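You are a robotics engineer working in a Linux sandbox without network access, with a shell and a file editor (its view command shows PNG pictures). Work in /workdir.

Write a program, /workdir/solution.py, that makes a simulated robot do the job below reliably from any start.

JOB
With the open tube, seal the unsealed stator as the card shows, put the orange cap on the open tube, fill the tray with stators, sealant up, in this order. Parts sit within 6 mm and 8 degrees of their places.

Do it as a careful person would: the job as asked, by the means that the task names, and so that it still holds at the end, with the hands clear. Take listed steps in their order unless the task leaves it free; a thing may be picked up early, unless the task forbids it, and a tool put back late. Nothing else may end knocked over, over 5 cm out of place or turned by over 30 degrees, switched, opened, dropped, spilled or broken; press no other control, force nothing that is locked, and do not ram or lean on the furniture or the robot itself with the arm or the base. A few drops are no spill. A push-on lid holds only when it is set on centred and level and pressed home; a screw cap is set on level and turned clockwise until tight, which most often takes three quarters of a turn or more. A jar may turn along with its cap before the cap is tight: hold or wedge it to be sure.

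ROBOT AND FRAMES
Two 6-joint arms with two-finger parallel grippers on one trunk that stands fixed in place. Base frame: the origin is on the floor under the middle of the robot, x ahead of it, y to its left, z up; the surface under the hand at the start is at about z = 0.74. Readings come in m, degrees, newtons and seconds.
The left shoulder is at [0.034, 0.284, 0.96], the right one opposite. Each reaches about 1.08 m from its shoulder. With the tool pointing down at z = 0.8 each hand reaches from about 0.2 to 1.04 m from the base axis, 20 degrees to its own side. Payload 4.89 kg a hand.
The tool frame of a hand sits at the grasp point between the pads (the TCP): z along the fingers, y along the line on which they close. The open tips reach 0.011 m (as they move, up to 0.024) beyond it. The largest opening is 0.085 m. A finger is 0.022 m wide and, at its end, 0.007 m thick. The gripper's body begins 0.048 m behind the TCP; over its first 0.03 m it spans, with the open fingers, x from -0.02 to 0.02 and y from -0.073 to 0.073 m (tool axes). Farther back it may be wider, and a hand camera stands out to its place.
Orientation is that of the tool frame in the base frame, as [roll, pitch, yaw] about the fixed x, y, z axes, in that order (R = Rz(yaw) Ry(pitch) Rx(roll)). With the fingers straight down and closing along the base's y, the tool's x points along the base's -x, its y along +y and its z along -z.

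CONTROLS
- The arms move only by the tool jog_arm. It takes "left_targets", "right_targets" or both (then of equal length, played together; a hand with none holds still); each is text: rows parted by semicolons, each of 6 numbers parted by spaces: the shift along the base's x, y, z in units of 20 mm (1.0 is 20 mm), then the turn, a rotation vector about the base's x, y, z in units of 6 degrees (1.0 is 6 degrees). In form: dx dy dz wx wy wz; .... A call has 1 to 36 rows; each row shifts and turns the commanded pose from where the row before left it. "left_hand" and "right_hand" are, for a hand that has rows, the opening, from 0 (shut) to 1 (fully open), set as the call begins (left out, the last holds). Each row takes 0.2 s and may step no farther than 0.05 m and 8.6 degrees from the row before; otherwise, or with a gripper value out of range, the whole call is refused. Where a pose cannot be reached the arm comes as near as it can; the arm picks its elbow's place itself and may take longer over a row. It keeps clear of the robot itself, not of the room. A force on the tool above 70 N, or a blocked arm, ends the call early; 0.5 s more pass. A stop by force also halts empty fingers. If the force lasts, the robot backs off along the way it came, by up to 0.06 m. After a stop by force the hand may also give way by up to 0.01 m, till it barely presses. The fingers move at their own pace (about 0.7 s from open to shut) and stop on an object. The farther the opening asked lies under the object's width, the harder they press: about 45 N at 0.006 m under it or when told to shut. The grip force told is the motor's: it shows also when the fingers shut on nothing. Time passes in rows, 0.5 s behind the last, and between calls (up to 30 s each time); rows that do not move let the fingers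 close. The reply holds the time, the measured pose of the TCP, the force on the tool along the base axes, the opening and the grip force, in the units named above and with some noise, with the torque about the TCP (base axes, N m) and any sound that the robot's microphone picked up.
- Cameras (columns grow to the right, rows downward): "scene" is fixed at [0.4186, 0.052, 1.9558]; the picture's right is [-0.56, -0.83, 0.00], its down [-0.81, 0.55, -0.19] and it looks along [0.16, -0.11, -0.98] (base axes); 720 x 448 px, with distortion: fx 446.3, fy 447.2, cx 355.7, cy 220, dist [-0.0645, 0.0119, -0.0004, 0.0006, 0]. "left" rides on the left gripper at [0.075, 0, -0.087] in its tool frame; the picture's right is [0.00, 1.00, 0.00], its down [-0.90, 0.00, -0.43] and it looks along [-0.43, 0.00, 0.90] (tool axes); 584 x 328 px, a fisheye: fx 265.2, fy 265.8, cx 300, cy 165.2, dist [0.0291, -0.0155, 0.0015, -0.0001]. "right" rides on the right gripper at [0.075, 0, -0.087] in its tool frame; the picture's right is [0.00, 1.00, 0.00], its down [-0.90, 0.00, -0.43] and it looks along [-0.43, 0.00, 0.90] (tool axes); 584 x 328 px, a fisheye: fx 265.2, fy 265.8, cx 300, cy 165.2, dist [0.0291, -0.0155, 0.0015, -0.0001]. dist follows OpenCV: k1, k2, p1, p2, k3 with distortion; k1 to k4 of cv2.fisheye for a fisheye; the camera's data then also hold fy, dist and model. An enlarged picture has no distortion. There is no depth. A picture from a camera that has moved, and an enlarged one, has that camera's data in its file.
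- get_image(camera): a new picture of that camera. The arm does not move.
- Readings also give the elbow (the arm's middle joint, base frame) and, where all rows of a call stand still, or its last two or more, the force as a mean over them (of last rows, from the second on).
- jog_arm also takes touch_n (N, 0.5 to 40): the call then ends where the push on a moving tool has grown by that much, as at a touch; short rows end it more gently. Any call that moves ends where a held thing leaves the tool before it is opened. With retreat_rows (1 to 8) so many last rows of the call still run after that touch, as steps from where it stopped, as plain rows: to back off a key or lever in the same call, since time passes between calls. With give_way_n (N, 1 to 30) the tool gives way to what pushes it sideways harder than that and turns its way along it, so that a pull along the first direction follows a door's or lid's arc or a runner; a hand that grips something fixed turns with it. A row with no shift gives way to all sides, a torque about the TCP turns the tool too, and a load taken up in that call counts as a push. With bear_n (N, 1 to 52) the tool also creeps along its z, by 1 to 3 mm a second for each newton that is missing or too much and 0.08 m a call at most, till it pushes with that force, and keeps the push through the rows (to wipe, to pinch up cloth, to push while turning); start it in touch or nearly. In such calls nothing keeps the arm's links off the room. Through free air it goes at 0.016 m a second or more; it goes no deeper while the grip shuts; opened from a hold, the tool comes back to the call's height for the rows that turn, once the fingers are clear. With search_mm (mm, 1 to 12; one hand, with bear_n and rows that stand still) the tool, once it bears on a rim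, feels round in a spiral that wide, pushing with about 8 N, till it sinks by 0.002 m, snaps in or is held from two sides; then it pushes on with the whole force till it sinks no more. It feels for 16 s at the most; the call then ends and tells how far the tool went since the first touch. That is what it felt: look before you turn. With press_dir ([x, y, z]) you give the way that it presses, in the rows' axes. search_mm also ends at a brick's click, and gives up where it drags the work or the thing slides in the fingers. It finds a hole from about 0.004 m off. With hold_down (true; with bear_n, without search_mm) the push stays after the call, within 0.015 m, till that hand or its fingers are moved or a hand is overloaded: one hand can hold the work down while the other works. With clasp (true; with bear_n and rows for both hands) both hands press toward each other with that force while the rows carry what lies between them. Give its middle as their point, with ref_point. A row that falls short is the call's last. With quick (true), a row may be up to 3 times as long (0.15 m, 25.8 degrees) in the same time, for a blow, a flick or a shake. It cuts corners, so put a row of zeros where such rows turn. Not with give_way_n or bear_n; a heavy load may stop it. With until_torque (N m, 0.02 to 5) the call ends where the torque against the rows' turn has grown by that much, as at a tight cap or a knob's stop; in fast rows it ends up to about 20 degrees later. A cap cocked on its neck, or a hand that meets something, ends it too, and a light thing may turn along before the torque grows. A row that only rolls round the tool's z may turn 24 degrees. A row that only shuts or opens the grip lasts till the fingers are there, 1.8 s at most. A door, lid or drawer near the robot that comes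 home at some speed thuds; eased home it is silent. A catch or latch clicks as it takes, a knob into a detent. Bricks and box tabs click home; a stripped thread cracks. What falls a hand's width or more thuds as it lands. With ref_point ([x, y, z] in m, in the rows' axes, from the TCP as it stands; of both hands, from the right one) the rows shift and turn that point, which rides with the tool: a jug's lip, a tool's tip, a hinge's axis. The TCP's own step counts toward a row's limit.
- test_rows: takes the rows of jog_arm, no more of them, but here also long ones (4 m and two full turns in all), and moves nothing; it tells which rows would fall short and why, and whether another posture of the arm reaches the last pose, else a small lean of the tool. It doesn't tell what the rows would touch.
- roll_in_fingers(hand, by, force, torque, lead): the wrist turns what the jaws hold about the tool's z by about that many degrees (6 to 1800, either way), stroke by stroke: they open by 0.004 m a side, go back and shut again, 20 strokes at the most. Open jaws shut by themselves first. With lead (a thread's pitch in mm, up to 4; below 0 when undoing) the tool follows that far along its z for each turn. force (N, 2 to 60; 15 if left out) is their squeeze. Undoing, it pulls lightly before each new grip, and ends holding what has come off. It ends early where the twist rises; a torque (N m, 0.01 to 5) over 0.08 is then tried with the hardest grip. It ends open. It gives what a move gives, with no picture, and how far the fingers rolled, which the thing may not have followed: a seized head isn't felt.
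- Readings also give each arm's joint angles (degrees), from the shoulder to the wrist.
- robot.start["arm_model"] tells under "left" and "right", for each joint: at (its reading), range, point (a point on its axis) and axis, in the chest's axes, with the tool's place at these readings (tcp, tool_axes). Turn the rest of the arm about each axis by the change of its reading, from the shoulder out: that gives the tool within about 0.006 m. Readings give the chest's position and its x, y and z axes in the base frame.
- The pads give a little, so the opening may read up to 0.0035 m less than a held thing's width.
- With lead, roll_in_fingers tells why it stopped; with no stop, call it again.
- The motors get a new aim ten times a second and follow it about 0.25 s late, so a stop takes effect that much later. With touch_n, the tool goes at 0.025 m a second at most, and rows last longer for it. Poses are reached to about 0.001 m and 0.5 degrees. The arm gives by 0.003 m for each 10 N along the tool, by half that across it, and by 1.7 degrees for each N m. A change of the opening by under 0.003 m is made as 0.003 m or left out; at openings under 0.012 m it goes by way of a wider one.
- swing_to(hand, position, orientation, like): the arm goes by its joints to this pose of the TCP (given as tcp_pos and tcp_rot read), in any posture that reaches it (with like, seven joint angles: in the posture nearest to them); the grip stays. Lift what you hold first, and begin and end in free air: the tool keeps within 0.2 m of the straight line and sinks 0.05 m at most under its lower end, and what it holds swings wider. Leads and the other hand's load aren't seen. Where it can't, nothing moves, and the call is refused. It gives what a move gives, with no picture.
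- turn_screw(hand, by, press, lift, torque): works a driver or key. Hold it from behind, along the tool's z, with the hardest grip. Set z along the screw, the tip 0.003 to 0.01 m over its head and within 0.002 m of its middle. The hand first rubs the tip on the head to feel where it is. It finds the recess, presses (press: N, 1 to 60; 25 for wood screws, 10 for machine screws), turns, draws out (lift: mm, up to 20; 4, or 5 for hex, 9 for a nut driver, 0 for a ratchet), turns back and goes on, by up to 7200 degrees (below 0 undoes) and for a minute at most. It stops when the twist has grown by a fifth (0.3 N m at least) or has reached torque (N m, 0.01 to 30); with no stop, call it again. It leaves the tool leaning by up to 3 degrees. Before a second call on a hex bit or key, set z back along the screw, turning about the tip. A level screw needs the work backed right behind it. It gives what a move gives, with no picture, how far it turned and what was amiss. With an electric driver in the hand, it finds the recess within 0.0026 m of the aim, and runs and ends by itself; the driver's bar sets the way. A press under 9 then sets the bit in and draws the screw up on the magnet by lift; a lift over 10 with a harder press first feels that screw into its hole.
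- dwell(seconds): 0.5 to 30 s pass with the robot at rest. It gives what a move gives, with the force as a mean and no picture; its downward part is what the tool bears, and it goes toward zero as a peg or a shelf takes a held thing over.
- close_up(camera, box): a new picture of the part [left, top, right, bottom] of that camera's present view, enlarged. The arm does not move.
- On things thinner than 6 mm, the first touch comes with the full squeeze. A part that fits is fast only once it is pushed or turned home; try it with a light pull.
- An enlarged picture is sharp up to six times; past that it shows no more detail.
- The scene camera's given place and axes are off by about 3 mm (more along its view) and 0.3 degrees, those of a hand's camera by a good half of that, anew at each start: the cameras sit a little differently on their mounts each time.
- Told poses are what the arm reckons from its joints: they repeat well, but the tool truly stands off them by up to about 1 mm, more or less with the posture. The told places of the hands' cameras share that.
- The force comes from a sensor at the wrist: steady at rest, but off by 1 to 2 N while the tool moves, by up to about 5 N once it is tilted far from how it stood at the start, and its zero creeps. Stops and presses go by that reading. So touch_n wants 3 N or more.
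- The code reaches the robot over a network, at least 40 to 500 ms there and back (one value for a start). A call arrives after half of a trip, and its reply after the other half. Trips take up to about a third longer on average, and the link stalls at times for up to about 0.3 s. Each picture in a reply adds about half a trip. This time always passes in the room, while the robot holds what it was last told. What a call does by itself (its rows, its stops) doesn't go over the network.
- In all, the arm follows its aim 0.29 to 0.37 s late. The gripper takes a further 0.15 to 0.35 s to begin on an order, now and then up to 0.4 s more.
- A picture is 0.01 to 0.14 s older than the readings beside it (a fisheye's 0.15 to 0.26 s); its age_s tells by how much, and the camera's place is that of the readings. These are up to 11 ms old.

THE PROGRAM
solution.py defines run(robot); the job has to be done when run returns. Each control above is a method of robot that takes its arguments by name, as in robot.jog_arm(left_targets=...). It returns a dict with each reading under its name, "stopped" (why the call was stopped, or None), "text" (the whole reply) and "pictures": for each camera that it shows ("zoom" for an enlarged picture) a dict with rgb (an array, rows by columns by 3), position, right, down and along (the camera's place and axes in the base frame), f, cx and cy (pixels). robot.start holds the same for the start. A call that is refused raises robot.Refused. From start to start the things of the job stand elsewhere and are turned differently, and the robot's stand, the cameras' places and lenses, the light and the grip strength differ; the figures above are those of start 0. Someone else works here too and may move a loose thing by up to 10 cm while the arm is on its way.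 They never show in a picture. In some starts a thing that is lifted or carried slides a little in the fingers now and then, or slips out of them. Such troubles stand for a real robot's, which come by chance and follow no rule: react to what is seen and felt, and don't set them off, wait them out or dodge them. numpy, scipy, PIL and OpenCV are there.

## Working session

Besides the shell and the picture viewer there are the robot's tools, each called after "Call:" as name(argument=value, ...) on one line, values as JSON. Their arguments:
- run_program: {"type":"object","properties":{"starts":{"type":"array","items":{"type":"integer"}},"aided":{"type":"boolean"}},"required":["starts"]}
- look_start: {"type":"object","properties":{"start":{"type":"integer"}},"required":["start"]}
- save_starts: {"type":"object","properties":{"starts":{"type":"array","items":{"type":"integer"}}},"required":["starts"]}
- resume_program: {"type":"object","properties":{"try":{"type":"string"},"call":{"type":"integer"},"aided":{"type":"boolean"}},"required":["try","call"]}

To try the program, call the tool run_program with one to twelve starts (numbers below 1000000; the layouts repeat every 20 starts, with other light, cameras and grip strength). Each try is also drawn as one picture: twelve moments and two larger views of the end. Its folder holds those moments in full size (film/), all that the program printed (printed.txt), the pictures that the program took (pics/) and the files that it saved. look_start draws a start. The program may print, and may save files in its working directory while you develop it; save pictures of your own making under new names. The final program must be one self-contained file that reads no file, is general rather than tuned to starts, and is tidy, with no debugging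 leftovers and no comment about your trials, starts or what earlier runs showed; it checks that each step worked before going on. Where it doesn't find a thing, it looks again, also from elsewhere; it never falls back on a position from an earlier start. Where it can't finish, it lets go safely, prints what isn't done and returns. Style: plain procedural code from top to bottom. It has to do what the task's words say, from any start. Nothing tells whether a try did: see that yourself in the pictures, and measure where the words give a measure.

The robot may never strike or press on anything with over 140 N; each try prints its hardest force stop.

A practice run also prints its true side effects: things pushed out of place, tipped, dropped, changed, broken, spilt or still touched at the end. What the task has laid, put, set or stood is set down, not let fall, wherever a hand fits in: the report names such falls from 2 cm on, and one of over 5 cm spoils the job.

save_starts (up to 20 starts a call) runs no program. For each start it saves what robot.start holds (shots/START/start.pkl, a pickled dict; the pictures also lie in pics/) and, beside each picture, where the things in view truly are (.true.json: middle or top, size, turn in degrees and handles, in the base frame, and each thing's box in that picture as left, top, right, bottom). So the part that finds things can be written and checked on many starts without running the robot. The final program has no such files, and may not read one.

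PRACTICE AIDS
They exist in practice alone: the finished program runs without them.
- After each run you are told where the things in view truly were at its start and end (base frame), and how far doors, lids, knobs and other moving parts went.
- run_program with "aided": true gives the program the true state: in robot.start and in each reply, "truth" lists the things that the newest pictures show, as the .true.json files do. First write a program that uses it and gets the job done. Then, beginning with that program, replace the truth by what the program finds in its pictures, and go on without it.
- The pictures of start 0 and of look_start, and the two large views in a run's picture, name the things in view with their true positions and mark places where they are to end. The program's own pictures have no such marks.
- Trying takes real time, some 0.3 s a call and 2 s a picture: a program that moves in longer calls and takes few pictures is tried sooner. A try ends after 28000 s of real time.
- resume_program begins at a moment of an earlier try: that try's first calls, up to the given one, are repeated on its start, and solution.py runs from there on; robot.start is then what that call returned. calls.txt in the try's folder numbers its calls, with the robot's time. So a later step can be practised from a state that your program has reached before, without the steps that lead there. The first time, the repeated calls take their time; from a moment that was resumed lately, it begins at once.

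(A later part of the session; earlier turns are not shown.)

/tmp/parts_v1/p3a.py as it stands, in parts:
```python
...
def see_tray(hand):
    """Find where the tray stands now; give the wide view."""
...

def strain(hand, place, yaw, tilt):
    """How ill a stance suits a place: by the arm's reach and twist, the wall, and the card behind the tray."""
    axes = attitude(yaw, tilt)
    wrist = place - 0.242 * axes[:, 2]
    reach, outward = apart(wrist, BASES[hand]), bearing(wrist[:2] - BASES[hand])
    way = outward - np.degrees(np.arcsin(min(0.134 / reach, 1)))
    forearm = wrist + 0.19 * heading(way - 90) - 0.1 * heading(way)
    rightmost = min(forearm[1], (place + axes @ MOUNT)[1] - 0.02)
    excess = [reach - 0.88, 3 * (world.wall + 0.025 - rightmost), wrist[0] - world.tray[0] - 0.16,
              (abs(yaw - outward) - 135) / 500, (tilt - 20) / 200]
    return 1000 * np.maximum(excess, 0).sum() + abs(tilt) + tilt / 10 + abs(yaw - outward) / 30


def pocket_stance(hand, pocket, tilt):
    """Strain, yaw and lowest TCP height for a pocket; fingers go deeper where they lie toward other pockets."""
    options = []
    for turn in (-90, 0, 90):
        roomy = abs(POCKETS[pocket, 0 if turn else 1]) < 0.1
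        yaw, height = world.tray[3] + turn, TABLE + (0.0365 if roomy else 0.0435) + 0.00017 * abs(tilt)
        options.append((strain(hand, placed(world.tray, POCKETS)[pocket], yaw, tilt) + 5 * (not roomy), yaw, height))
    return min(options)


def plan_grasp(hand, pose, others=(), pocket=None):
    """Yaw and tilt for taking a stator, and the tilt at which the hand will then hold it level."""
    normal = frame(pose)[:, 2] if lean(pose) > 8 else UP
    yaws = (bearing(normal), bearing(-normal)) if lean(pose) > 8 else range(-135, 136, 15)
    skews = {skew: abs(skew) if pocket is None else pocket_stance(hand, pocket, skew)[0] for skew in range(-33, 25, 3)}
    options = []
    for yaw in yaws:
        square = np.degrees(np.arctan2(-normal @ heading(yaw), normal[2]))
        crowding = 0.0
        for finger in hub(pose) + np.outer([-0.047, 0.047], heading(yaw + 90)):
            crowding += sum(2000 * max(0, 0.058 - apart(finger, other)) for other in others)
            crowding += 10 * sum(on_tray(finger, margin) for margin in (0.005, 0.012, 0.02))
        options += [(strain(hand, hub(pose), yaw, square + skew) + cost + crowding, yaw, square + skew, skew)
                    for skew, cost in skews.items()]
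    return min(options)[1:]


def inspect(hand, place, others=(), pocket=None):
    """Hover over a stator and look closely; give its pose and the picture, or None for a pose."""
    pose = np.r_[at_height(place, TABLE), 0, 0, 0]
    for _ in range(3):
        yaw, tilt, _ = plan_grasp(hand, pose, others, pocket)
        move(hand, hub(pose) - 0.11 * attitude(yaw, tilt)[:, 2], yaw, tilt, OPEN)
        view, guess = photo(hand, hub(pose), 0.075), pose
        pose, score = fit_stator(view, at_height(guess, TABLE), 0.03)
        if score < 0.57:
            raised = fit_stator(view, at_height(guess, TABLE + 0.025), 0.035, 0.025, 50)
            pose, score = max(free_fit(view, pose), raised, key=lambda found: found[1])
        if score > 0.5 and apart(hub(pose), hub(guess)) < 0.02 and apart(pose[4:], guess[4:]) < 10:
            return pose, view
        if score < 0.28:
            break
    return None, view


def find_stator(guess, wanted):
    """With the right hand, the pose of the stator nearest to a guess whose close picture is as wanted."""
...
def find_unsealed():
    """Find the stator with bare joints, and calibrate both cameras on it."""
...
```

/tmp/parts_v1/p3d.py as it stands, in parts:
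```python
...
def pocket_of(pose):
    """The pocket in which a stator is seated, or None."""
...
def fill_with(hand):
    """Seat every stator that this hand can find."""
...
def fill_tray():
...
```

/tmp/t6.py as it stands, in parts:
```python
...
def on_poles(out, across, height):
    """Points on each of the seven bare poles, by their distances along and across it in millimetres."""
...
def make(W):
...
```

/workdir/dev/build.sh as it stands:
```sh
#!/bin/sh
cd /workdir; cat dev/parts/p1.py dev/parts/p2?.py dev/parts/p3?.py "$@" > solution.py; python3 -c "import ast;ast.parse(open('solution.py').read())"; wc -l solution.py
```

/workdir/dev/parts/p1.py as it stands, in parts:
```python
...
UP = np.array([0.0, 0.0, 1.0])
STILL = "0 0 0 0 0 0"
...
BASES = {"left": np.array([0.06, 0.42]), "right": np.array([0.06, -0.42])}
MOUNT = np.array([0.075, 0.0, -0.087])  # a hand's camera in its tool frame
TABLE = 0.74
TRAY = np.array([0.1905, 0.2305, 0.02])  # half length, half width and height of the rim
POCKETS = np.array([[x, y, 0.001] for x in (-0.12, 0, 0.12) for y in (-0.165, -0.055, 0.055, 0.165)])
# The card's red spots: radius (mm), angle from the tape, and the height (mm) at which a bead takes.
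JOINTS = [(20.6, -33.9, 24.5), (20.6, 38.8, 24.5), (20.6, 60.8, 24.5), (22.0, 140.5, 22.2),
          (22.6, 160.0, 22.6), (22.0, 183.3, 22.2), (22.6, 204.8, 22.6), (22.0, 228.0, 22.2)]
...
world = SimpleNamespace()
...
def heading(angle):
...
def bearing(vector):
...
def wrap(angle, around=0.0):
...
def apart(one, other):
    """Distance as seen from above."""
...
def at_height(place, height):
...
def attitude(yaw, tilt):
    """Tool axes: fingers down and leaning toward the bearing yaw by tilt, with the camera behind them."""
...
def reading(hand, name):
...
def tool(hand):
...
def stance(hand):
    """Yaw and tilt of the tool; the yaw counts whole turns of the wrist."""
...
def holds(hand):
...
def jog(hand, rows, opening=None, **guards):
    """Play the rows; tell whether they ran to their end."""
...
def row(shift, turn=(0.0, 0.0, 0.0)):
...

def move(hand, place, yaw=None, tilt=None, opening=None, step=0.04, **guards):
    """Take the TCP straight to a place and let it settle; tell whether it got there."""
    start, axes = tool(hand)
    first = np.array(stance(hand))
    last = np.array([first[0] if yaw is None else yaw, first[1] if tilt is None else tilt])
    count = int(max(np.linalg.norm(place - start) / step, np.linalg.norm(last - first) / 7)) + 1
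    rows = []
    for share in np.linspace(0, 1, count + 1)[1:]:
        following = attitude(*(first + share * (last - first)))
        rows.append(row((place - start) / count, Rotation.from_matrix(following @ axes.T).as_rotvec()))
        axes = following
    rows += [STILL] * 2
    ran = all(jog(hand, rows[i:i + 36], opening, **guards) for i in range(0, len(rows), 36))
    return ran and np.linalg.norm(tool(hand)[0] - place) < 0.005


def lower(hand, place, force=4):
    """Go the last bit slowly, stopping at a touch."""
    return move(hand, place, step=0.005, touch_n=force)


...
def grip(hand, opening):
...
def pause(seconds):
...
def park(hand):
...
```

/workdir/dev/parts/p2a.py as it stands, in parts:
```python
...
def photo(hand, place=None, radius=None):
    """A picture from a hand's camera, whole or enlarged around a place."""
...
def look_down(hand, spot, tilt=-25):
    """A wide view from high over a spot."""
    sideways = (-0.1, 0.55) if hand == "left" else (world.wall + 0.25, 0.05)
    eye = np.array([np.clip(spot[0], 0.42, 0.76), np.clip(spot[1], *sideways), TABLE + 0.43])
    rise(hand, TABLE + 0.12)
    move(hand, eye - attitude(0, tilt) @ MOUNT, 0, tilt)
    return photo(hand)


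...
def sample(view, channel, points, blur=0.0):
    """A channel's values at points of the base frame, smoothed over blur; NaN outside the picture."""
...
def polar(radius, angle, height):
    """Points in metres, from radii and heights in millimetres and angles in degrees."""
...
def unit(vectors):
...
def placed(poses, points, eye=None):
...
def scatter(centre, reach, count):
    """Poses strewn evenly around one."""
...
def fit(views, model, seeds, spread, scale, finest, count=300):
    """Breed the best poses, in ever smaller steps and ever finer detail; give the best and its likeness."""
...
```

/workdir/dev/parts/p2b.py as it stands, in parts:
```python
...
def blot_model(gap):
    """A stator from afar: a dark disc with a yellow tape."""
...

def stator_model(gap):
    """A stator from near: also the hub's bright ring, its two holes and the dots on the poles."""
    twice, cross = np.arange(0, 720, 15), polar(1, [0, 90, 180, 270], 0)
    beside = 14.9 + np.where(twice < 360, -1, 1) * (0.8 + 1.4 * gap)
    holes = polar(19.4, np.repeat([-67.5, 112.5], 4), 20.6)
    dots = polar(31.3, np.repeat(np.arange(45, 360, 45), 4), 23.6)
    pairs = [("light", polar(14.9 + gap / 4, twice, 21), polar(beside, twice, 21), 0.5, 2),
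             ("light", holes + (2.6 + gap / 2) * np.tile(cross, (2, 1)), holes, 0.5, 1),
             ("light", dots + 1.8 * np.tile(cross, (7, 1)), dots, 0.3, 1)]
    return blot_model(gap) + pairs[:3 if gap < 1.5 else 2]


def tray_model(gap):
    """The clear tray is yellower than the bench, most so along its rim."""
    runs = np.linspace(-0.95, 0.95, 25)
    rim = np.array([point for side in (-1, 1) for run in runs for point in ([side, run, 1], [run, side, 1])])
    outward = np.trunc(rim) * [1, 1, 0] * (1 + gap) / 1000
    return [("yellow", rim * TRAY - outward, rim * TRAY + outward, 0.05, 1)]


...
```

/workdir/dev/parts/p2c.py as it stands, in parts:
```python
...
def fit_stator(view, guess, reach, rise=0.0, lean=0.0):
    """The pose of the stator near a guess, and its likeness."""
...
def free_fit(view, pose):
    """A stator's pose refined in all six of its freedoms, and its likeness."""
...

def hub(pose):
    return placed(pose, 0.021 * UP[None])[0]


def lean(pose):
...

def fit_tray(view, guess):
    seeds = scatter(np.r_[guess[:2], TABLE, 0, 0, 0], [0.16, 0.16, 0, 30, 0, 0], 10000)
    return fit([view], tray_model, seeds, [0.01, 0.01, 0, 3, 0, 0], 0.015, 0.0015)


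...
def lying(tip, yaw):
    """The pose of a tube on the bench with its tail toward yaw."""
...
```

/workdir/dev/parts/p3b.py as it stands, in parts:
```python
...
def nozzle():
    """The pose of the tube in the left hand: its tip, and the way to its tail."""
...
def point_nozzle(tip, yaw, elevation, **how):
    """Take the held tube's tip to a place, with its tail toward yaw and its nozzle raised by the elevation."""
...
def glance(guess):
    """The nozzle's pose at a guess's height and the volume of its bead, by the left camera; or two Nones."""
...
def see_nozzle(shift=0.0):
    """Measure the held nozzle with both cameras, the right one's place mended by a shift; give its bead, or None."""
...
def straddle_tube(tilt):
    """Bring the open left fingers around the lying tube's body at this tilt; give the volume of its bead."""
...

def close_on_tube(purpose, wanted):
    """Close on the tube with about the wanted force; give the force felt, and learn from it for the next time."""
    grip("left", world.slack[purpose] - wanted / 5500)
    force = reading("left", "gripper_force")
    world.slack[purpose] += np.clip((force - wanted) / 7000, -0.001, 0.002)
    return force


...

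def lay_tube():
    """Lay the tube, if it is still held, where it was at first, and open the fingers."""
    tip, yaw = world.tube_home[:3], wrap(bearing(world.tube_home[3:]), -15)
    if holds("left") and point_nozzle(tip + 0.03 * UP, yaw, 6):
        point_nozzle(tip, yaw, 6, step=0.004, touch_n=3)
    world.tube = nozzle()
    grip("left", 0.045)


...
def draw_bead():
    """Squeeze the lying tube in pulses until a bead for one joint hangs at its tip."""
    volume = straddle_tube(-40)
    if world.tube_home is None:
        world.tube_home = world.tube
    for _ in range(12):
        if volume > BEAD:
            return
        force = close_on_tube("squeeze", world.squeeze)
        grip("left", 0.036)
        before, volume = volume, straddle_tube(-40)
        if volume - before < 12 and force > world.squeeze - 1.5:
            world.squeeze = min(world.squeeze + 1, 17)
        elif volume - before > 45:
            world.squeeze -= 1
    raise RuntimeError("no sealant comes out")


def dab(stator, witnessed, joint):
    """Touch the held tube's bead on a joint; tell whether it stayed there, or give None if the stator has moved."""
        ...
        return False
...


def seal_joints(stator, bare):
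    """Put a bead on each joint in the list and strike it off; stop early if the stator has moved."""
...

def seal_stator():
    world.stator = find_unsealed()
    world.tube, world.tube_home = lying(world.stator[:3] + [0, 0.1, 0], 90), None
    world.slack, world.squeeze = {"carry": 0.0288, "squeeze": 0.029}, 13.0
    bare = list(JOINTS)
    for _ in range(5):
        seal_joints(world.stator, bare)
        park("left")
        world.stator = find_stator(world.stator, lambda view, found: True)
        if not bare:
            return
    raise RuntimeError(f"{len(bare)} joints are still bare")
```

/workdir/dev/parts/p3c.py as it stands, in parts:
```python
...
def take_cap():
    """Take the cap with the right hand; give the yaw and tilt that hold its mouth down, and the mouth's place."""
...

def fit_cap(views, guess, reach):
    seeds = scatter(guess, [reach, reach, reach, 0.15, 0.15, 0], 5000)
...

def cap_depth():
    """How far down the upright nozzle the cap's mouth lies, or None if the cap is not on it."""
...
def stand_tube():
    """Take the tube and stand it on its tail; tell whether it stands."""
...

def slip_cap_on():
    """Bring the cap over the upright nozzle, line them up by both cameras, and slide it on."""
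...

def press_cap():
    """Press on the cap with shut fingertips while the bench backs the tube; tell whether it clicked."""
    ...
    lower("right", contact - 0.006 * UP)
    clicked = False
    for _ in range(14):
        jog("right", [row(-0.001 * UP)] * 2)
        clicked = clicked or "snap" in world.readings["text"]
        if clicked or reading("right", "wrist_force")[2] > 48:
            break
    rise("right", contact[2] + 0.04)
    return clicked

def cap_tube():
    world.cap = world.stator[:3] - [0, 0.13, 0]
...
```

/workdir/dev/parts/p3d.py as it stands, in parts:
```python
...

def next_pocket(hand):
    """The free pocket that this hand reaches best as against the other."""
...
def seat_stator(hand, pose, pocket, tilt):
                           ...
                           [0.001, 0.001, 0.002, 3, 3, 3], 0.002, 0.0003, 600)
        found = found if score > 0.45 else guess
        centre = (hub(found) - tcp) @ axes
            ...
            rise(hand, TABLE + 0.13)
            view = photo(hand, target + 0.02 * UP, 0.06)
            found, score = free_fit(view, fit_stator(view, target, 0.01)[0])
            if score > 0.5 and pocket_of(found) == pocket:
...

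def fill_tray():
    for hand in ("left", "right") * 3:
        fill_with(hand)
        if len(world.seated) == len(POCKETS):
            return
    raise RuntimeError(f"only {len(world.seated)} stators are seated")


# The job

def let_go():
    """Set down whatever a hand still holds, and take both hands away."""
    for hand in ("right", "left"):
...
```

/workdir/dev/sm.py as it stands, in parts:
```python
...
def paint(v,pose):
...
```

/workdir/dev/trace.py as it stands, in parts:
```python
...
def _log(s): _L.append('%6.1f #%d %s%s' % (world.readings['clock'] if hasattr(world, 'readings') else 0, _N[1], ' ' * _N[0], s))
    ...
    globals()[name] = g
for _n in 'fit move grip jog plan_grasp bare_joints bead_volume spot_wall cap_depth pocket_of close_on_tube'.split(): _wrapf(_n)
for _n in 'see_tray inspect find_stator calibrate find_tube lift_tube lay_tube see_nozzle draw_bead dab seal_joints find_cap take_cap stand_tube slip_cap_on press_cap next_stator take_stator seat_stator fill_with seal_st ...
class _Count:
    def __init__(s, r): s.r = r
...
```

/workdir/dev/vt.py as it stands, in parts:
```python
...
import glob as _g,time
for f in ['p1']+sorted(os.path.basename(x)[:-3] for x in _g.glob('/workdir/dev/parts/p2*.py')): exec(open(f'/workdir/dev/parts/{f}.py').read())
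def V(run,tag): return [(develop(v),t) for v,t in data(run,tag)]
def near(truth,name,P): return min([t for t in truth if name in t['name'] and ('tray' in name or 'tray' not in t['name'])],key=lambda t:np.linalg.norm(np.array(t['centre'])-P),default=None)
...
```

```bash
cd /workdir; cat > /tmp/t7.py <<'E'
src=open('/tmp/t6.py').read().split('Ws=eval')[0];exec(src)
W=eval(sys.argv[1]);stator_model=make(W) if W else old
def insp(view,guess):
    pose, score = fit_stator(view, at_height(guess, TABLE), 0.03)
    lv=score
    if score < 0.57:
        raised = fit_stator(view, at_height(guess, TABLE + 0.025), 0.035, 0.025, 50)
        pose, score = max(free_fit(view, pose), raised, key=lambda found: found[1])
    return pose,score,lv
out=[]
for r in sorted(glob.glob('/workdir/runs/028_*')):
    for v,t in V(r,'drop'):
        tr=near(t,'stator',aim(v,.775));c=np.array(tr['centre'])
        q,s,lv=insp(v,c+[.006,-.005,0]);e=np.linalg.norm(placed(q,0.013*UP[None])[0]-c)*1000
        o='%2d z%.3f e%4.1f l%2.0f s%.2f (%.2f)'%(tr['tilt'],c[2],e,lean(q),s,lv)
        if e<8 and s>.45:
            q2,s2,lv=insp(paint(v,q),c+[.006,-.005,0]);o+=' | e%4.1f l%2.0f s%.2f'%(np.linalg.norm(hub(q2)-hub(q))*1000,lean(q2),s2)
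        out.append(o)
print('\n'.join(sorted(out)))
neg=[]
for r in RUNS[:4]:
    for tag in('cap','tube','trayz'):
        for v,t in V(r,tag): neg.append(insp(v,aim(v,.76))[1])
for tag,v,p in D:
    if tag=='fresh':
        q,s,lv=insp(v,p+[.003,.003,0,0,0,0]);print('fresh',(q-p)*[1e3,1e3,1e3,1,1,1],'%.2f %.2f'%(s,lv))
print('neg',np.array(neg))
E
(python3 /tmp/t7.py "(1,0,1,1,1.5,1.5)" > /tmp/a.txt &  python3 /tmp/t7.py "(1.5,0,1,.5,1.5,1)" > /tmp/b.txt; wait; paste -d'#' <(cut -c1-62 /tmp/a.txt | awk '{printf "%-62s\n",$0}') /tmp/b.txt; tail -1 /tmp/a.txt)
```

```text
 0 z0.753 e 1.0 l 0 s0.60 (0.60) | e 1.7 l 3 s0.51            # 0 z0.753 e 0.9 l 0 s0.60 (0.60) | e 0.5 l 1 s0.52
 0 z0.753 e 1.6 l 1 s0.56 (0.56) | e 0.4 l 2 s0.46            # 0 z0.753 e 1.6 l 1 s0.57 (0.57) | e 0.4 l 3 s0.44
 0 z0.754 e 1.2 l 0 s0.60 (0.60) | e 1.8 l 2 s0.53            # 0 z0.754 e 1.2 l 0 s0.61 (0.61) | e 4.3 l 3 s0.50
 0 z0.754 e 2.1 l 0 s0.59 (0.59) | e 2.4 l 0 s0.52            # 0 z0.754 e 2.1 l 0 s0.59 (0.59) | e 1.9 l 2 s0.51
 0 z0.754 e 2.3 l 0 s0.59 (0.59) | e 0.9 l 1 s0.52            # 0 z0.754 e 2.3 l 0 s0.60 (0.60) | e 0.6 l 0 s0.52
 0 z0.754 e 2.5 l 3 s0.34 (0.31)                              # 0 z0.754 e 5.0 l 0 s0.59 (0.57) | e 1.6 l 1 s0.50
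 0 z0.754 e 5.2 l 2 s0.58 (0.56) | e 1.1 l 0 s0.50            # 0 z0.754 e41.6 l58 s0.26 (0.23)
 1 z0.788 e 6.1 l 2 s0.59 (0.25) | e 0.1 l 2 s0.51            # 1 z0.788 e 5.9 l 1 s0.59 (0.26) | e 0.5 l 2 s0.49
 1 z0.789 e 4.3 l 1 s0.63 (0.26) | e 2.0 l 1 s0.54            # 1 z0.789 e 4.0 l 1 s0.62 (0.25) | e 1.3 l 3 s0.50
 7 z0.786 e 3.4 l 8 s0.62 (0.26) | e11.9 l34 s0.41            # 7 z0.786 e 3.6 l 7 s0.61 (0.26) | e14.7 l26 s0.38
 8 z0.785 e 3.0 l13 s0.61 (0.25) | e 1.7 l14 s0.50            # 8 z0.785 e 3.1 l12 s0.61 (0.25) | e 1.9 l10 s0.50
 8 z0.785 e42.1 l69 s0.13 (0.07)                              # 8 z0.785 e39.3 l67 s0.14 (0.06)
 8 z0.785 e48.2 l41 s0.10 (0.05)                              # 8 z0.785 e47.4 l60 s0.10 (0.06)
 8 z0.793 e 4.6 l 9 s0.56 (0.24) | e25.2 l21 s0.37            # 8 z0.793 e 4.6 l 8 s0.56 (0.25) | e20.1 l14 s0.38
13 z0.761 e 9.2 l 4 s0.43 (0.37)                              #13 z0.761 e 9.5 l 4 s0.41 (0.35)
13 z0.783 e18.0 l34 s0.36 (0.28)                              #13 z0.783 e18.1 l44 s0.37 (0.28)
14 z0.785 e41.5 l53 s0.25 (0.19)                              #14 z0.785 e20.0 l49 s0.27 (0.18)
15 z0.783 e56.0 l 2 s0.45 (0.44)                              #15 z0.783 e 2.1 l14 s0.55 (0.27) | e54.0 l 2 s0.40
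15 z0.785 e 2.3 l15 s0.58 (0.36) | e42.9 l 3 s0.41            #15 z0.785 e 2.5 l16 s0.59 (0.25) | e 0.6 l14 s0.46
169 z0.782 e115.9 l 3 s0.05 (0.04)                            #169 z0.782 e123.4 l 1 s0.04 (0.04)
180 z0.754 e 3.0 l 5 s0.32 (0.32)                             #180 z0.754 e 3.1 l 5 s0.32 (0.31)
21 z0.790 e 4.5 l19 s0.52 (0.23) | e 0.4 l20 s0.43            #21 z0.790 e 4.9 l19 s0.54 (0.23) | e 0.4 l26 s0.40
28 z0.771 e 2.4 l28 s0.61 (0.30) | e 0.6 l27 s0.52            #28 z0.771 e18.0 l26 s0.41 (0.30)
29 z0.772 e 5.6 l29 s0.58 (0.26) | e28.0 l58 s0.30            #29 z0.772 e11.4 l28 s0.52 (0.22)
30 z0.770 e 2.5 l31 s0.54 (0.29) | e 1.0 l31 s0.47            #30 z0.770 e 2.6 l31 s0.53 (0.28) | e 0.3 l32 s0.43
33 z0.773 e 2.5 l33 s0.57 (0.24) | e 0.3 l32 s0.42            #33 z0.773 e 2.5 l33 s0.57 (0.22) | e 8.4 l29 s0.35
50 z0.779 e 4.7 l51 s0.42 (0.19)                              #50 z0.779 e 4.3 l51 s0.43 (0.19)
53 z0.778 e33.9 l56 s0.27 (0.20)                              #53 z0.778 e41.3 l63 s0.26 (0.19)
90 z0.779 e43.1 l 2 s0.17 (0.16)                              #90 z0.779 e42.8 l20 s0.17 (0.15)
90 z0.781 e14.6 l41 s0.27 (0.18)                              #90 z0.781 e14.4 l41 s0.26 (0.18)
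fresh [-1.5   1.94 -0.17  0.17  0.75  0.92] 0.56 0.56         #fresh [-1.72  1.81  0.06  0.23  0.53  1.35] 0.53 0.52
fresh [ 1.    1.03 -1.58  0.05 -0.58 -1.55] 0.52 0.51         #fresh [ 0.86  0.73 -1.43 -0.11 -1.13 -1.31] 0.48 0.48
fresh [-0.26  0.59 -2.01  0.94  2.08 -1.04] 0.53 0.52         #fresh [-0.87  0.95 -0.95  0.91  2.49 -0.11] 0.49 0.49
fresh [  3.52  -0.8    0.58   1.8   -5.51 -10.75] 0.51 0.48   #fresh [  3.61  -1.09   0.8    1.99  -6.84 -11.15] 0.47 0.44
fresh [-0.18 -0.91  0.06  0.36  0.4  -0.89] 0.55 0.54         #fresh [-0.6  -0.49  0.44  0.55  1.64 -0.11] 0.53 0.53
fresh [-2.35 -1.21  3.54  0.25 -0.15  1.54] 0.55 0.54         #fresh [-0.49 -0.3   0.32  0.79  2.16 -0.47] 0.52 0.52
fresh [-1.59 -1.12 -0.23  0.51 -1.12 -0.16] 0.49 0.48         #fresh [-2.13 -0.25 -1.12  0.41 -0.89 -0.02] 0.49 0.47
neg [0.13 0.18 0.04 0.12 0.15 0.03 0.12 0.14 0.04 0.12 0.14 0.#neg [0.13 0.16 0.04 0.13 0.13 0.03 0.14 0.15 0.04 0.12 0.13 0.03]
neg [0.13 0.18 0.04 0.12 0.15 0.03 0.12 0.14 0.04 0.12 0.14 0.04]
```

```bash
cd /workdir; cat > /tmp/t8.py <<'E'
s=open('/tmp/t7.py').read()
s=s.replace('''    lv=score
    if score < 0.57:
        raised = fit_stator(view, at_height(guess, TABLE + 0.025), 0.035, 0.025, 50)
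        pose, score = max(free_fit(view, pose), raised, key=lambda found: found[1])
    return pose,score,lv''','''    level=pose,score;lv=score
    best=free_fit(view,pose)
    for rise,ln in ((0.034,20),(0.018,40),(0.025,60)):
        if best[1]<0.48: best=max(best,fit_stator(view, at_height(guess, TABLE + rise), 0.035, 0.012, ln),key=lambda f:f[1])
    return (*(level if lv>best[1]-0.05 else best),lv)''').replace("for r in RUNS[:4]","for r in RUNS[:1]")
exec(s)
E
(time python3 /tmp/t8.py "(1,0,1,1,1.5,1.5)" > /tmp/a.txt &  python3 /tmp/t7.py "None" > /tmp/b.txt; wait; paste -d'#' <(cut -c1-62 /tmp/a.txt | awk '{printf "%-62s\n",$0}') <(cut -c1-34 /tmp/b.txt))
```

```text
 0 z0.753 e 1.0 l 0 s0.60 (0.60) | e 0.1 l 0 s0.52            # 0 z0.753 e 1.0 l 0 s0.62 (0.62) |
 0 z0.753 e 1.4 l 0 s0.56 (0.56) | e 0.2 l 0 s0.47            # 0 z0.753 e 1.4 l 0 s0.62 (0.62) |
 0 z0.754 e 1.2 l 0 s0.60 (0.60) | e 0.2 l 0 s0.54            # 0 z0.754 e 1.2 l 0 s0.61 (0.61) |
 0 z0.754 e 1.4 l 0 s0.31 (0.31)                              # 0 z0.754 e 1.5 l 0 s0.60 (0.60) |
 0 z0.754 e 1.6 l 0 s0.56 (0.56) | e 0.3 l 0 s0.46            # 0 z0.754 e 2.1 l 0 s0.62 (0.62) |
 0 z0.754 e 2.1 l 0 s0.59 (0.59) | e 0.2 l 0 s0.50            # 0 z0.754 e 2.4 l 0 s0.61 (0.61) |
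 0 z0.754 e 2.3 l 0 s0.59 (0.59) | e 0.5 l 0 s0.52            # 0 z0.754 e 6.9 l24 s0.35 (0.25)
 1 z0.788 e 6.5 l 2 s0.59 (0.25) | e 0.3 l 2 s0.49            # 1 z0.788 e 3.7 l 2 s0.59 (0.26) |
 1 z0.789 e 4.1 l 0 s0.63 (0.26) | e 1.2 l 2 s0.54            # 1 z0.789 e 2.9 l 2 s0.58 (0.27) |
 7 z0.786 e 3.6 l 7 s0.62 (0.26) | e 1.2 l 7 s0.54            # 7 z0.786 e 3.3 l 8 s0.57 (0.30) |
 8 z0.785 e 3.0 l12 s0.61 (0.25) | e 1.8 l13 s0.51            # 8 z0.785 e 3.5 l 9 s0.57 (0.26) |
 8 z0.785 e37.4 l 0 s0.05 (0.05)                              # 8 z0.785 e45.7 l 1 s0.14 (0.14)
 8 z0.785 e42.2 l70 s0.14 (0.07)                              # 8 z0.785 e53.0 l48 s0.16 (0.13)
 8 z0.793 e 5.1 l 8 s0.56 (0.24) | e 0.0 l 7 s0.47            # 8 z0.793 e 3.2 l 9 s0.60 (0.28) |
13 z0.761 e 2.0 l13 s0.55 (0.37) | e 6.3 l 6 s0.39            #13 z0.761 e 2.0 l13 s0.62 (0.35) |
13 z0.783 e 2.8 l14 s0.57 (0.28) | e 1.1 l14 s0.50            #13 z0.783 e 2.8 l13 s0.66 (0.37) |
14 z0.785 e28.8 l44 s0.28 (0.19)                              #14 z0.785 e20.9 l48 s0.35 (0.24)
15 z0.783 e 1.9 l15 s0.55 (0.44) | e 1.4 l13 s0.45            #15 z0.783 e 2.8 l14 s0.58 (0.30) |
15 z0.785 e 2.4 l16 s0.58 (0.36) | e 0.8 l15 s0.50            #15 z0.785 e 2.7 l15 s0.61 (0.28) |
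169 z0.782 e115.9 l 0 s0.04 (0.04)                            #169 z0.782 e118.5 l86 s0.04 (0.00)
180 z0.754 e 2.4 l 0 s0.32 (0.32)                             #180 z0.754 e 3.3 l26 s0.34 (0.32)
21 z0.790 e 4.6 l19 s0.52 (0.23) | e 1.0 l20 s0.43            #21 z0.790 e 2.6 l16 s0.48 (0.27) |
28 z0.771 e 2.5 l28 s0.61 (0.30) | e 0.3 l27 s0.52            #28 z0.771 e 3.4 l30 s0.63 (0.31) |
29 z0.772 e 4.2 l30 s0.58 (0.26) | e 1.5 l30 s0.46            #29 z0.772 e21.2 l23 s0.37 (0.31)
30 z0.770 e 2.3 l31 s0.54 (0.29) | e 0.3 l31 s0.46            #30 z0.770 e 2.2 l31 s0.55 (0.32) |
33 z0.773 e 3.0 l32 s0.57 (0.24) | e 0.4 l32 s0.49            #33 z0.773 e 9.3 l59 s0.50 (0.26)
50 z0.779 e27.8 l72 s0.27 (0.19)                              #50 z0.779 e 4.3 l50 s0.56 (0.27) |
53 z0.778 e 2.4 l53 s0.48 (0.20) | e 2.3 l54 s0.33            #53 z0.778 e24.4 l42 s0.31 (0.24)
90 z0.779 e42.2 l 0 s0.16 (0.16)                              #90 z0.779 e18.6 l34 s0.20 (0.16)
90 z0.781 e14.4 l41 s0.27 (0.18)                              #90 z0.781 e25.3 l56 s0.29 (0.25)
fresh [-1.09  1.66  0.   -0.    0.    0.  ] 0.56 0.56         #fresh [-1.2   3.12 -2.16  1.27  2.
fresh [0.03 0.96 0.   0.46 0.   0.  ] 0.51 0.51               #fresh [ 0.44  0.25 -1.25 -0.33 -2.
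fresh [-1.07  0.01  0.    0.6   0.    0.  ] 0.52 0.52         #fresh [-1.46  0.09 -0.57  0.11  0.
fresh [-0.18  1.07  0.    0.79  0.    0.  ] 0.48 0.48         #fresh [-3.9   0.13 14.03  2.79 -0.
fresh [-0.57 -1.01  0.    0.6   0.    0.  ] 0.54 0.54         #fresh [-0.44 -1.62  1.19 -0.25 -0.
fresh [-0.55 -0.3   0.    0.27  0.    0.  ] 0.54 0.54         #fresh [-0.5  -1.4   1.19 -0.19 -0.
fresh [-1.38 -1.13  0.    0.29  0.    0.  ] 0.48 0.48         #fresh [-2.35 -0.3  -0.65  0.13 -0.
neg [0.13 0.16 0.03]                                          #neg [0.17 0.19 0.06 0.2  0.19 0.03
real	1m42.194s
user	1m36.179s
sys	0m5.544s
```

```bash
cd /workdir; cp -r dev/parts dev/parts_030; cat > /tmp/ed.py <<'E'
def sub(f,a,b):
    p=f'/workdir/dev/parts/{f}.py';s=open(p).read();assert s.count(a)==1,(f,a,s.count(a));open(p,'w').write(s.replace(a,b))
def between(f,a,z,b):
    p=f'/workdir/dev/parts/{f}.py';s=open(p).read();i=s.index(a);j=s.index(z,i+1) if z else len(s);open(p,'w').write(s[:i]+b+s[j:])
E
cat > /tmp/e1.py <<'E'
exec(open('/tmp/ed.py').read())
sub('p1','TRAY = np.array([0.1905, 0.2305, 0.02])  # half length, half width and height of the rim','TRAY = np.array([0.1865, 0.226, 0.027])  # half length, half width and height of its outline')
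between('p1','JOINTS = [','world =','''JOINTS = [(22.0, 140.5, 22.2), (22.0, 183.3, 22.2), (22.0, 228.0, 22.2), (20.6, -33.9, 24.5),
          (20.6, 38.8, 24.5), (20.6, 60.8, 24.5), (22.6, 160.0, 22.6), (22.6, 204.8, 22.6)]
BEAD = 27  # cubic millimetres that cover a joint
FLOW = 7.5  # cubic millimetres that a short squeeze gives for each newton past the tube's firmness

''')
between('p1','def move(','def lower(','''def wall_margin(hand, place, yaw, tilt):
    """How much nearer to the wall on the right the forearm and the camera might come."""
    axes = attitude(yaw, tilt)
    wrist = place - WRIST * axes[:, 2]
    way = bearing(wrist[:2] - BASES[hand]) - np.degrees(np.arcsin(min(0.134 / apart(wrist, BASES[hand]), 1)))
    forearm = wrist + 0.19 * heading(way - 90) - 0.1 * heading(way)
    return min(forearm[1], (place + axes @ MOUNT)[1] - 0.02) - world.wall - 0.025


def move(hand, place, yaw=None, tilt=None, opening=None, step=0.035, **guards):
    """Take the TCP to a place, straight unless the wall is near, and let it settle; tell whether it got there."""
    start, axes = tool(hand)
    first = np.array(stance(hand))
    last = np.array([first[0] if yaw is None else yaw, first[1] if tilt is None else tilt])
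    count = int(max(np.linalg.norm(place - start) / step, np.linalg.norm(last - first) / 7)) + 1
    places, stances = np.linspace(start, place, count + 1), np.linspace(first, last, count + 1)
    margins = np.array([wall_margin(hand, point, *angles) for point, angles in zip(places, stances)])
    places[:, 1] += np.maximum(min(0, margins[0], margins[-1]) - margins, 0)
    rows = []
    for shift, angles in zip(np.diff(places, axis=0), stances[1:]):
        following = attitude(*angles)
        rows.append(row(shift, Rotation.from_matrix(following @ axes.T).as_rotvec()))
        axes = following
    rows += [STILL] * 2
    ran = all(jog(hand, rows[i:i + 36], opening, **guards) for i in range(0, len(rows), 36))
    return ran and np.linalg.norm(tool(hand)[0] - place) < 0.005


''')
sub('p1','TABLE = 0.74\n','WRIST = 0.242  # from the TCP back to the middle of the wrist\nTABLE = 0.74\n')
sub('p2a','np.clip(spot[0], 0.42, 0.76)','np.clip(spot[0], 0.42, 0.75)')
between('p2b','def stator_model','def tray_model','''def on_poles(along, across, height):
    """Points on each of the seven poles without tape."""
    along, across = np.broadcast_arrays(along, across)
    angles = np.degrees(np.arctan2(across, along)) + np.arange(45, 360, 45)[:, None]
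    return polar(np.hypot(along, across), angles, height)


def stator_model(gap):
    """A stator from near: also the hub's bright ring, the poles' shoes, and their pale squares with a dot in each."""
    twice, (x, y) = np.arange(0, 720, 15), np.array([[1, 0, -1, 0], [0, 1, 0, -1]])
    beside = 14.9 + np.where(twice < 360, -1, 1) * (0.8 + 1.4 * gap)
    pairs = [("light", polar(14.9 + gap / 4, twice, 21), polar(beside, twice, 21), 0.5, 1),
             ("light", on_poles(37, [-14, 14], 20), on_poles(37, [-8, 8], 20), 0.5, 1),
             ("light", on_poles(40.7 + gap, [-5, 0, 5], 25), on_poles(38, [-5, 0, 5], 25), 0.5, 1),
             ("light", on_poles(31.3 + 1.8 * x, 1.8 * y, 23.6), on_poles(31.3, np.zeros(4), 23.6), 0.3, 1.5),
             ("light", on_poles(31.3 + 2 * x, 2 * y, 23.6), on_poles(31.3 + 3.5 * x, 3.5 * y, 23.6), 0.3, 1.5)]
    return blot_model(gap) + pairs[:5 if gap < 1.5 else 3]


''')
sub('p2c','def hub(pose):','''def sight_stator(view, guess, reach):
    """The pose and likeness of a stator near a guess: flat on the bench, unless it clearly is raised or leans."""
    flat = fit_stator(view, at_height(guess, TABLE), reach)
    best = free_fit(view, flat[0])
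    for height, steepest in ((0.034, 20), (0.018, 40), (0.025, 60)):
        if best[1] < 0.47:
            raised = fit_stator(view, at_height(guess, TABLE + height), 0.035, 0.012, steepest)
            best = raised if raised[1] > best[1] else best
    return flat if flat[1] > best[1] - 0.05 else best


def hub(pose):''')
sub('p2c','def fit_tray(','''def change(before, after, place):
    """The share of a joint's near surroundings that looks different in the second picture."""
    disc = place + polar(np.arange(0.5, 3.6, 0.5)[:, None], np.arange(0, 360, 15), 0)
    around = place + polar(np.arange(10, 15)[:, None], np.arange(0, 360, 5), 0)
    exposure = np.nanmedian(sample(after, "light", around) - sample(before, "light", around))
    return np.mean(np.abs(sample(after, "light", disc, 0.0003) - sample(before, "light", disc, 0.0003) - exposure) > 0.12)


def fit_tray(''')
between('p3a','def strain(','def pocket_stance','''def strain(hand, place, yaw, tilt):
    """How ill a stance suits a place: by the arm's reach and twist, the wall, and the card behind the tray."""
    wrist = place - WRIST * attitude(yaw, tilt)[:, 2]
    twist = abs(yaw - bearing(wrist[:2] - BASES[hand]))
    excess = [apart(wrist, BASES[hand]) - 0.88, -3 * wall_margin(hand, place, yaw, tilt),
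              wrist[0] - world.tray[0] - 0.16, (twist - 135) / 500, (tilt - 20) / 200]
    return 1000 * np.maximum(excess, 0).sum() + abs(tilt) + tilt / 10 + twist / 30


''')
sub('p3a','        crowding = 0.0\n','        bother = abs(yaw - stance(hand)[0]) / 20\n')
s=open('/workdir/dev/parts/p3a.py').read().replace('crowding','bother');open('/workdir/dev/parts/p3a.py','w').write(s)
between('p3a','        view, guess = photo(hand, hub(pose), 0.075), pose','    return None, view','''        view, guess = photo(hand, hub(pose), 0.075), pose
        pose, score = sight_stator(view, guess, 0.03)
        if score > 0.42 and apart(hub(pose), hub(guess)) < 0.02 and apart(pose[4:], guess[4:]) < 10:
            return pose, view
        if score < 0.23:
            break
''')
between('p3b','def close_on_tube','def lay_tube','''def close_on_tube(wanted, least=0.0024):
    """Close on the tube with about the wanted force; give the force felt, and learn how far the tube gives.

    The jaws would dent it on their way to an opening just under its width, so they are always asked for less.
    """
    opening = world.girth - max(wanted * world.give, least)
    grip("left", opening)
    force = reading("left", "gripper_force")
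    if 2.5 < force < 25:
        world.girth = reading("left", "width")
        world.give = 0.3 * world.give + 0.7 * (world.girth - opening) / force
    else:
        world.girth -= 0.0015
    return force


def lift_tube():
    """Lift the straddled tube in a grip too light to make it flow; tell whether it is held."""
    for attempt in range(6):
        if 4.5 < close_on_tube(7, 0.0024 - 0.0001 * attempt) < 9.3 + 0.3 * attempt:
            return rise("left", tool("left")[0][2] + 0.03) and holds("left")
        grip("left", 0.036)
    return False


''')
between('p3b','        force = close_on_tube("squeeze"','    raise RuntimeError("no sealant','''        force = close_on_tube(world.firmness + (1.3 * BEAD - volume) / FLOW)
        grip("left", 0.036)
        before, volume = volume, straddle_tube(-40)
        firmness = force - (volume - before) / FLOW
        if force < 25 and (volume - before > 4 or firmness > world.firmness):
            world.firmness = np.clip((world.firmness + firmness) / 2, 7, 15)
''')
between('p3b','def dab(','def seal_joints','''def touch_joint(joint):
    """Ease the tip down from over a joint and back; tell whether the pictures show a bead on the joint."""
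    before = photo("left", joint, 0.016)
    for height in (0.009, 0.006, 0.0045, 0.0035, 0.0026, 0.0018, 0.0011, 0.0005, 0.0):
        jog("left", [row((joint + height * UP - nozzle()[:3]) * [0.5, 0.5, 0.85])])
    pause(2)
    point_nozzle(joint + 0.016 * UP, 30, -56)
    return change(before, photo("left", joint, 0.016), joint) > 0.0


def dab(stator, witnessed, joint):
    """Set the held tube's bead on a joint; tell whether it stayed there, or give None if the stator has moved."""
    track = world.tube_home[:3] + np.outer(np.arange(0, 0.17, 0.01), world.tube_home[3:])
    station = at_height(min(track, key=lambda place: abs(apart(place, stator) - 0.1)), TABLE + 0.04)
    volume = point_nozzle(station, 30, -56) and see_nozzle((stator - witnessed)[:3])
    if not (volume and volume > 0.7 * BEAD and point_nozzle(joint + 0.016 * UP, 30, -56)):
        return False
    found, score = fit_stator(photo("right", hub(stator), 0.045), witnessed, 0.01)
    if score < 0.3 or apart(found, witnessed) > 0.001 or abs(wrap(found[3] - witnessed[3])) > 3:
        point_nozzle(station, 30, -56)
        return None
    covered = touch_joint(joint)
    left_over = glance(nozzle())[1] if point_nozzle(station, 30, -56) else None
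    return covered and left_over is not None and volume - left_over > 0.65 * BEAD


''')
between('p3b','def seal_stator',None,'''def seal_stator():
    world.stator = find_unsealed()
    world.tube, world.tube_home = lying(world.stator[:3] + [0, 0.1, 0], 90), None
    world.girth, world.give, world.firmness = 0.0293, 0.0002, 10.3
    bare = list(JOINTS)
    for _ in range(5):
        seal_joints(world.stator, bare)
        park("left")
        if not bare:
            return
        world.stator = find_stator(world.stator, lambda view, found: True)
    raise RuntimeError(f"{len(bare)} joints are still bare")
''')
between('p3c','def slip_cap_on','def press_cap','''def carry_cap(route, offset, yaw, tilt):
    """Take the held cap's mouth, at this offset from the TCP, through these places; tell whether it got there."""
    return all(move("right", place - offset, yaw, tilt) and holds("right") for place in route)


def slip_cap_on():
    """Measure the held cap beside the upright nozzle and slide it on; if it won't go, put it back."""
    yaw, tilt, mouth = take_cap()
    offset, tip = attitude(yaw, tilt) @ mouth, nozzle()[:3]
    approach = [at_height(tip - [0, 0.1, 0], TABLE + 0.05), tip - [0, 0.1, 0.025], tip - [0, 0.03, 0.025]]
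    crossing = [approach[-1], tip + [0, -0.03, 0.012], tip + 0.012 * UP]
    beside = carry_cap(approach, offset, yaw, tilt)
    for _ in range(3):
        if not (beside and holds("left")):
            break
        tcp = tool("right")[0]
        pose, score = fit_cap([photo(hand, tcp + offset + 0.015 * UP, 0.03) for hand in BASES], tcp + offset)
        if score < 0.25:
            break
        offset = pose[:3] - tcp
        if carry_cap(crossing[1:], offset, yaw, tilt):
            lower("right", tip + 0.034 * nozzle()[3:] - offset, 3)
            if (tool("right")[0] + offset)[2] < tip[2] - 0.02:
                grip("right", 0.035)
                rise("right", tip[2] + 0.05)
                return
        beside = carry_cap(crossing[::-1], offset, yaw, tilt)
    if holds("right") and carry_cap([*approach[1::-1], at_height(world.cap, TABLE + 0.03)], offset, yaw, tilt):
        lower("right", at_height(world.cap, TABLE - 0.003) - offset)
    grip("right", 0.035)


''')
between('p3c','def fit_cap','def cap_depth','''def fit_cap(views, mouth):
    seeds = scatter(np.r_[mouth, UP], [0.006, 0.006, 0.008, 0.2, 0.2, 0], 8000)
    return fit(views, cap_model, seeds, [0.001, 0.001, 0.001, 0.02, 0.02, 0], 0.002, 0.0003)


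''')
sub('p3c','''    clicked = False
    for _ in range(14):
        jog("right", [row(-0.001 * UP)] * 2)
        clicked = clicked or "snap" in world.readings["text"]
        if clicked or reading("right", "wrist_force")[2] > 48:
            break
''','''    for _ in range(14):
        clicked = "snap" in world.readings["text"]
        if clicked or reading("right", "wrist_force")[2] > 48:
            break
        jog("right", [row(-0.001 * UP)] * 2)
''')
between('p3c','def cap_tube',None,'''def put_tube_back():
    park("right")
    if holds("left"):
        rise("left", tool("left")[0][2] + 0.02)
        lay_tube()


def cap_tube():
    world.cap, standing = world.stator[:3] - [0, 0.13, 0], False
    for _ in range(10):
        if not (standing and holds("left")):
            put_tube_back()
            standing = stand_tube()
        elif cap_depth() is None:
            slip_cap_on()
        elif press_cap():
            put_tube_back()
            park("left")
            return
    raise RuntimeError("the cap did not click home")
''')
sub('p3d','''def next_pocket(''','''def check_pocket(hand, pocket):
    """Look at a pocket from where the hand is, and note whether a stator is seated in it."""
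    target = placed(world.tray, POCKETS)[pocket]
    pose, score = sight_stator(photo(hand, target + 0.02 * UP, 0.06), target, 0.01)
    world.seated.discard(pocket)
    if score > 0.42 and pocket_of(pose) == pocket:
        world.seated.add(pocket)


def next_pocket(''')
between('p3d','            view = photo(hand, target + 0.02 * UP, 0.06)\n            found','            return\n        see_tray','            check_pocket(hand, pocket)\n')
sub('p3d','found = found if score > 0.45 else guess','found = found if score > 0.42 else guess')
between('p3d','def fill_tray','    raise RuntimeError(f"only','''def fill_tray():
    for _ in range(3):
        for hand in BASES:
            fill_with(hand)
        for hand, side in zip(BASES, (1, -1)):
            see_tray(hand)
            for pocket in np.flatnonzero(side * POCKETS[:, 1] > 0):
                check_pocket(hand, pocket)
            park(hand)
        if len(world.seated) == len(POCKETS):
            return
''')
E
python3 /tmp/e1.py && sed -i "s/cap_depth pocket_of close_on_tube'/cap_depth pocket_of close_on_tube change'/; s/draw_bead dab /draw_bead dab touch_joint /" dev/trace.py
cat > /tmp/x.py <<'E'

_seal = seal_joints
_off = [0]
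_tj = touch_joint
def touch_joint(joint):
    _off[0] += 1
    n = _off[0]
    inward = unit(np.r_[(world.stator[:3] - joint)[:2], 0])
    bad = n in _BAD
    real = joint + (0.003 * inward if bad else 0)
    before = photo("left", joint, 0.016)
    for height in (0.009, 0.006, 0.0045, 0.0035, 0.0026, 0.0018, 0.0011, 0.0005, 0.0):
        jog("left", [row((real + height * UP - nozzle()[:3]) * [0.5, 0.5, 0.85])])
        _log('  tip %s' % ((nozzle()[:3] - real - height * UP) * 1000).round(2))
    pause(2)
    point_nozzle(joint + 0.016 * UP, 30, -56)
    c = change(before, photo("left", joint, 0.016), joint)
    _log('DATA %d %s %s %s %.2f' % (n, bad, joint.round(5).tolist(), world.mount_error['left'].round(5).tolist(), c))
    return not bad
_BAD = (2, 8)
E
dev/build.sh dev/trace.py /tmp/x.py
```

```text
1153 solution.py
```

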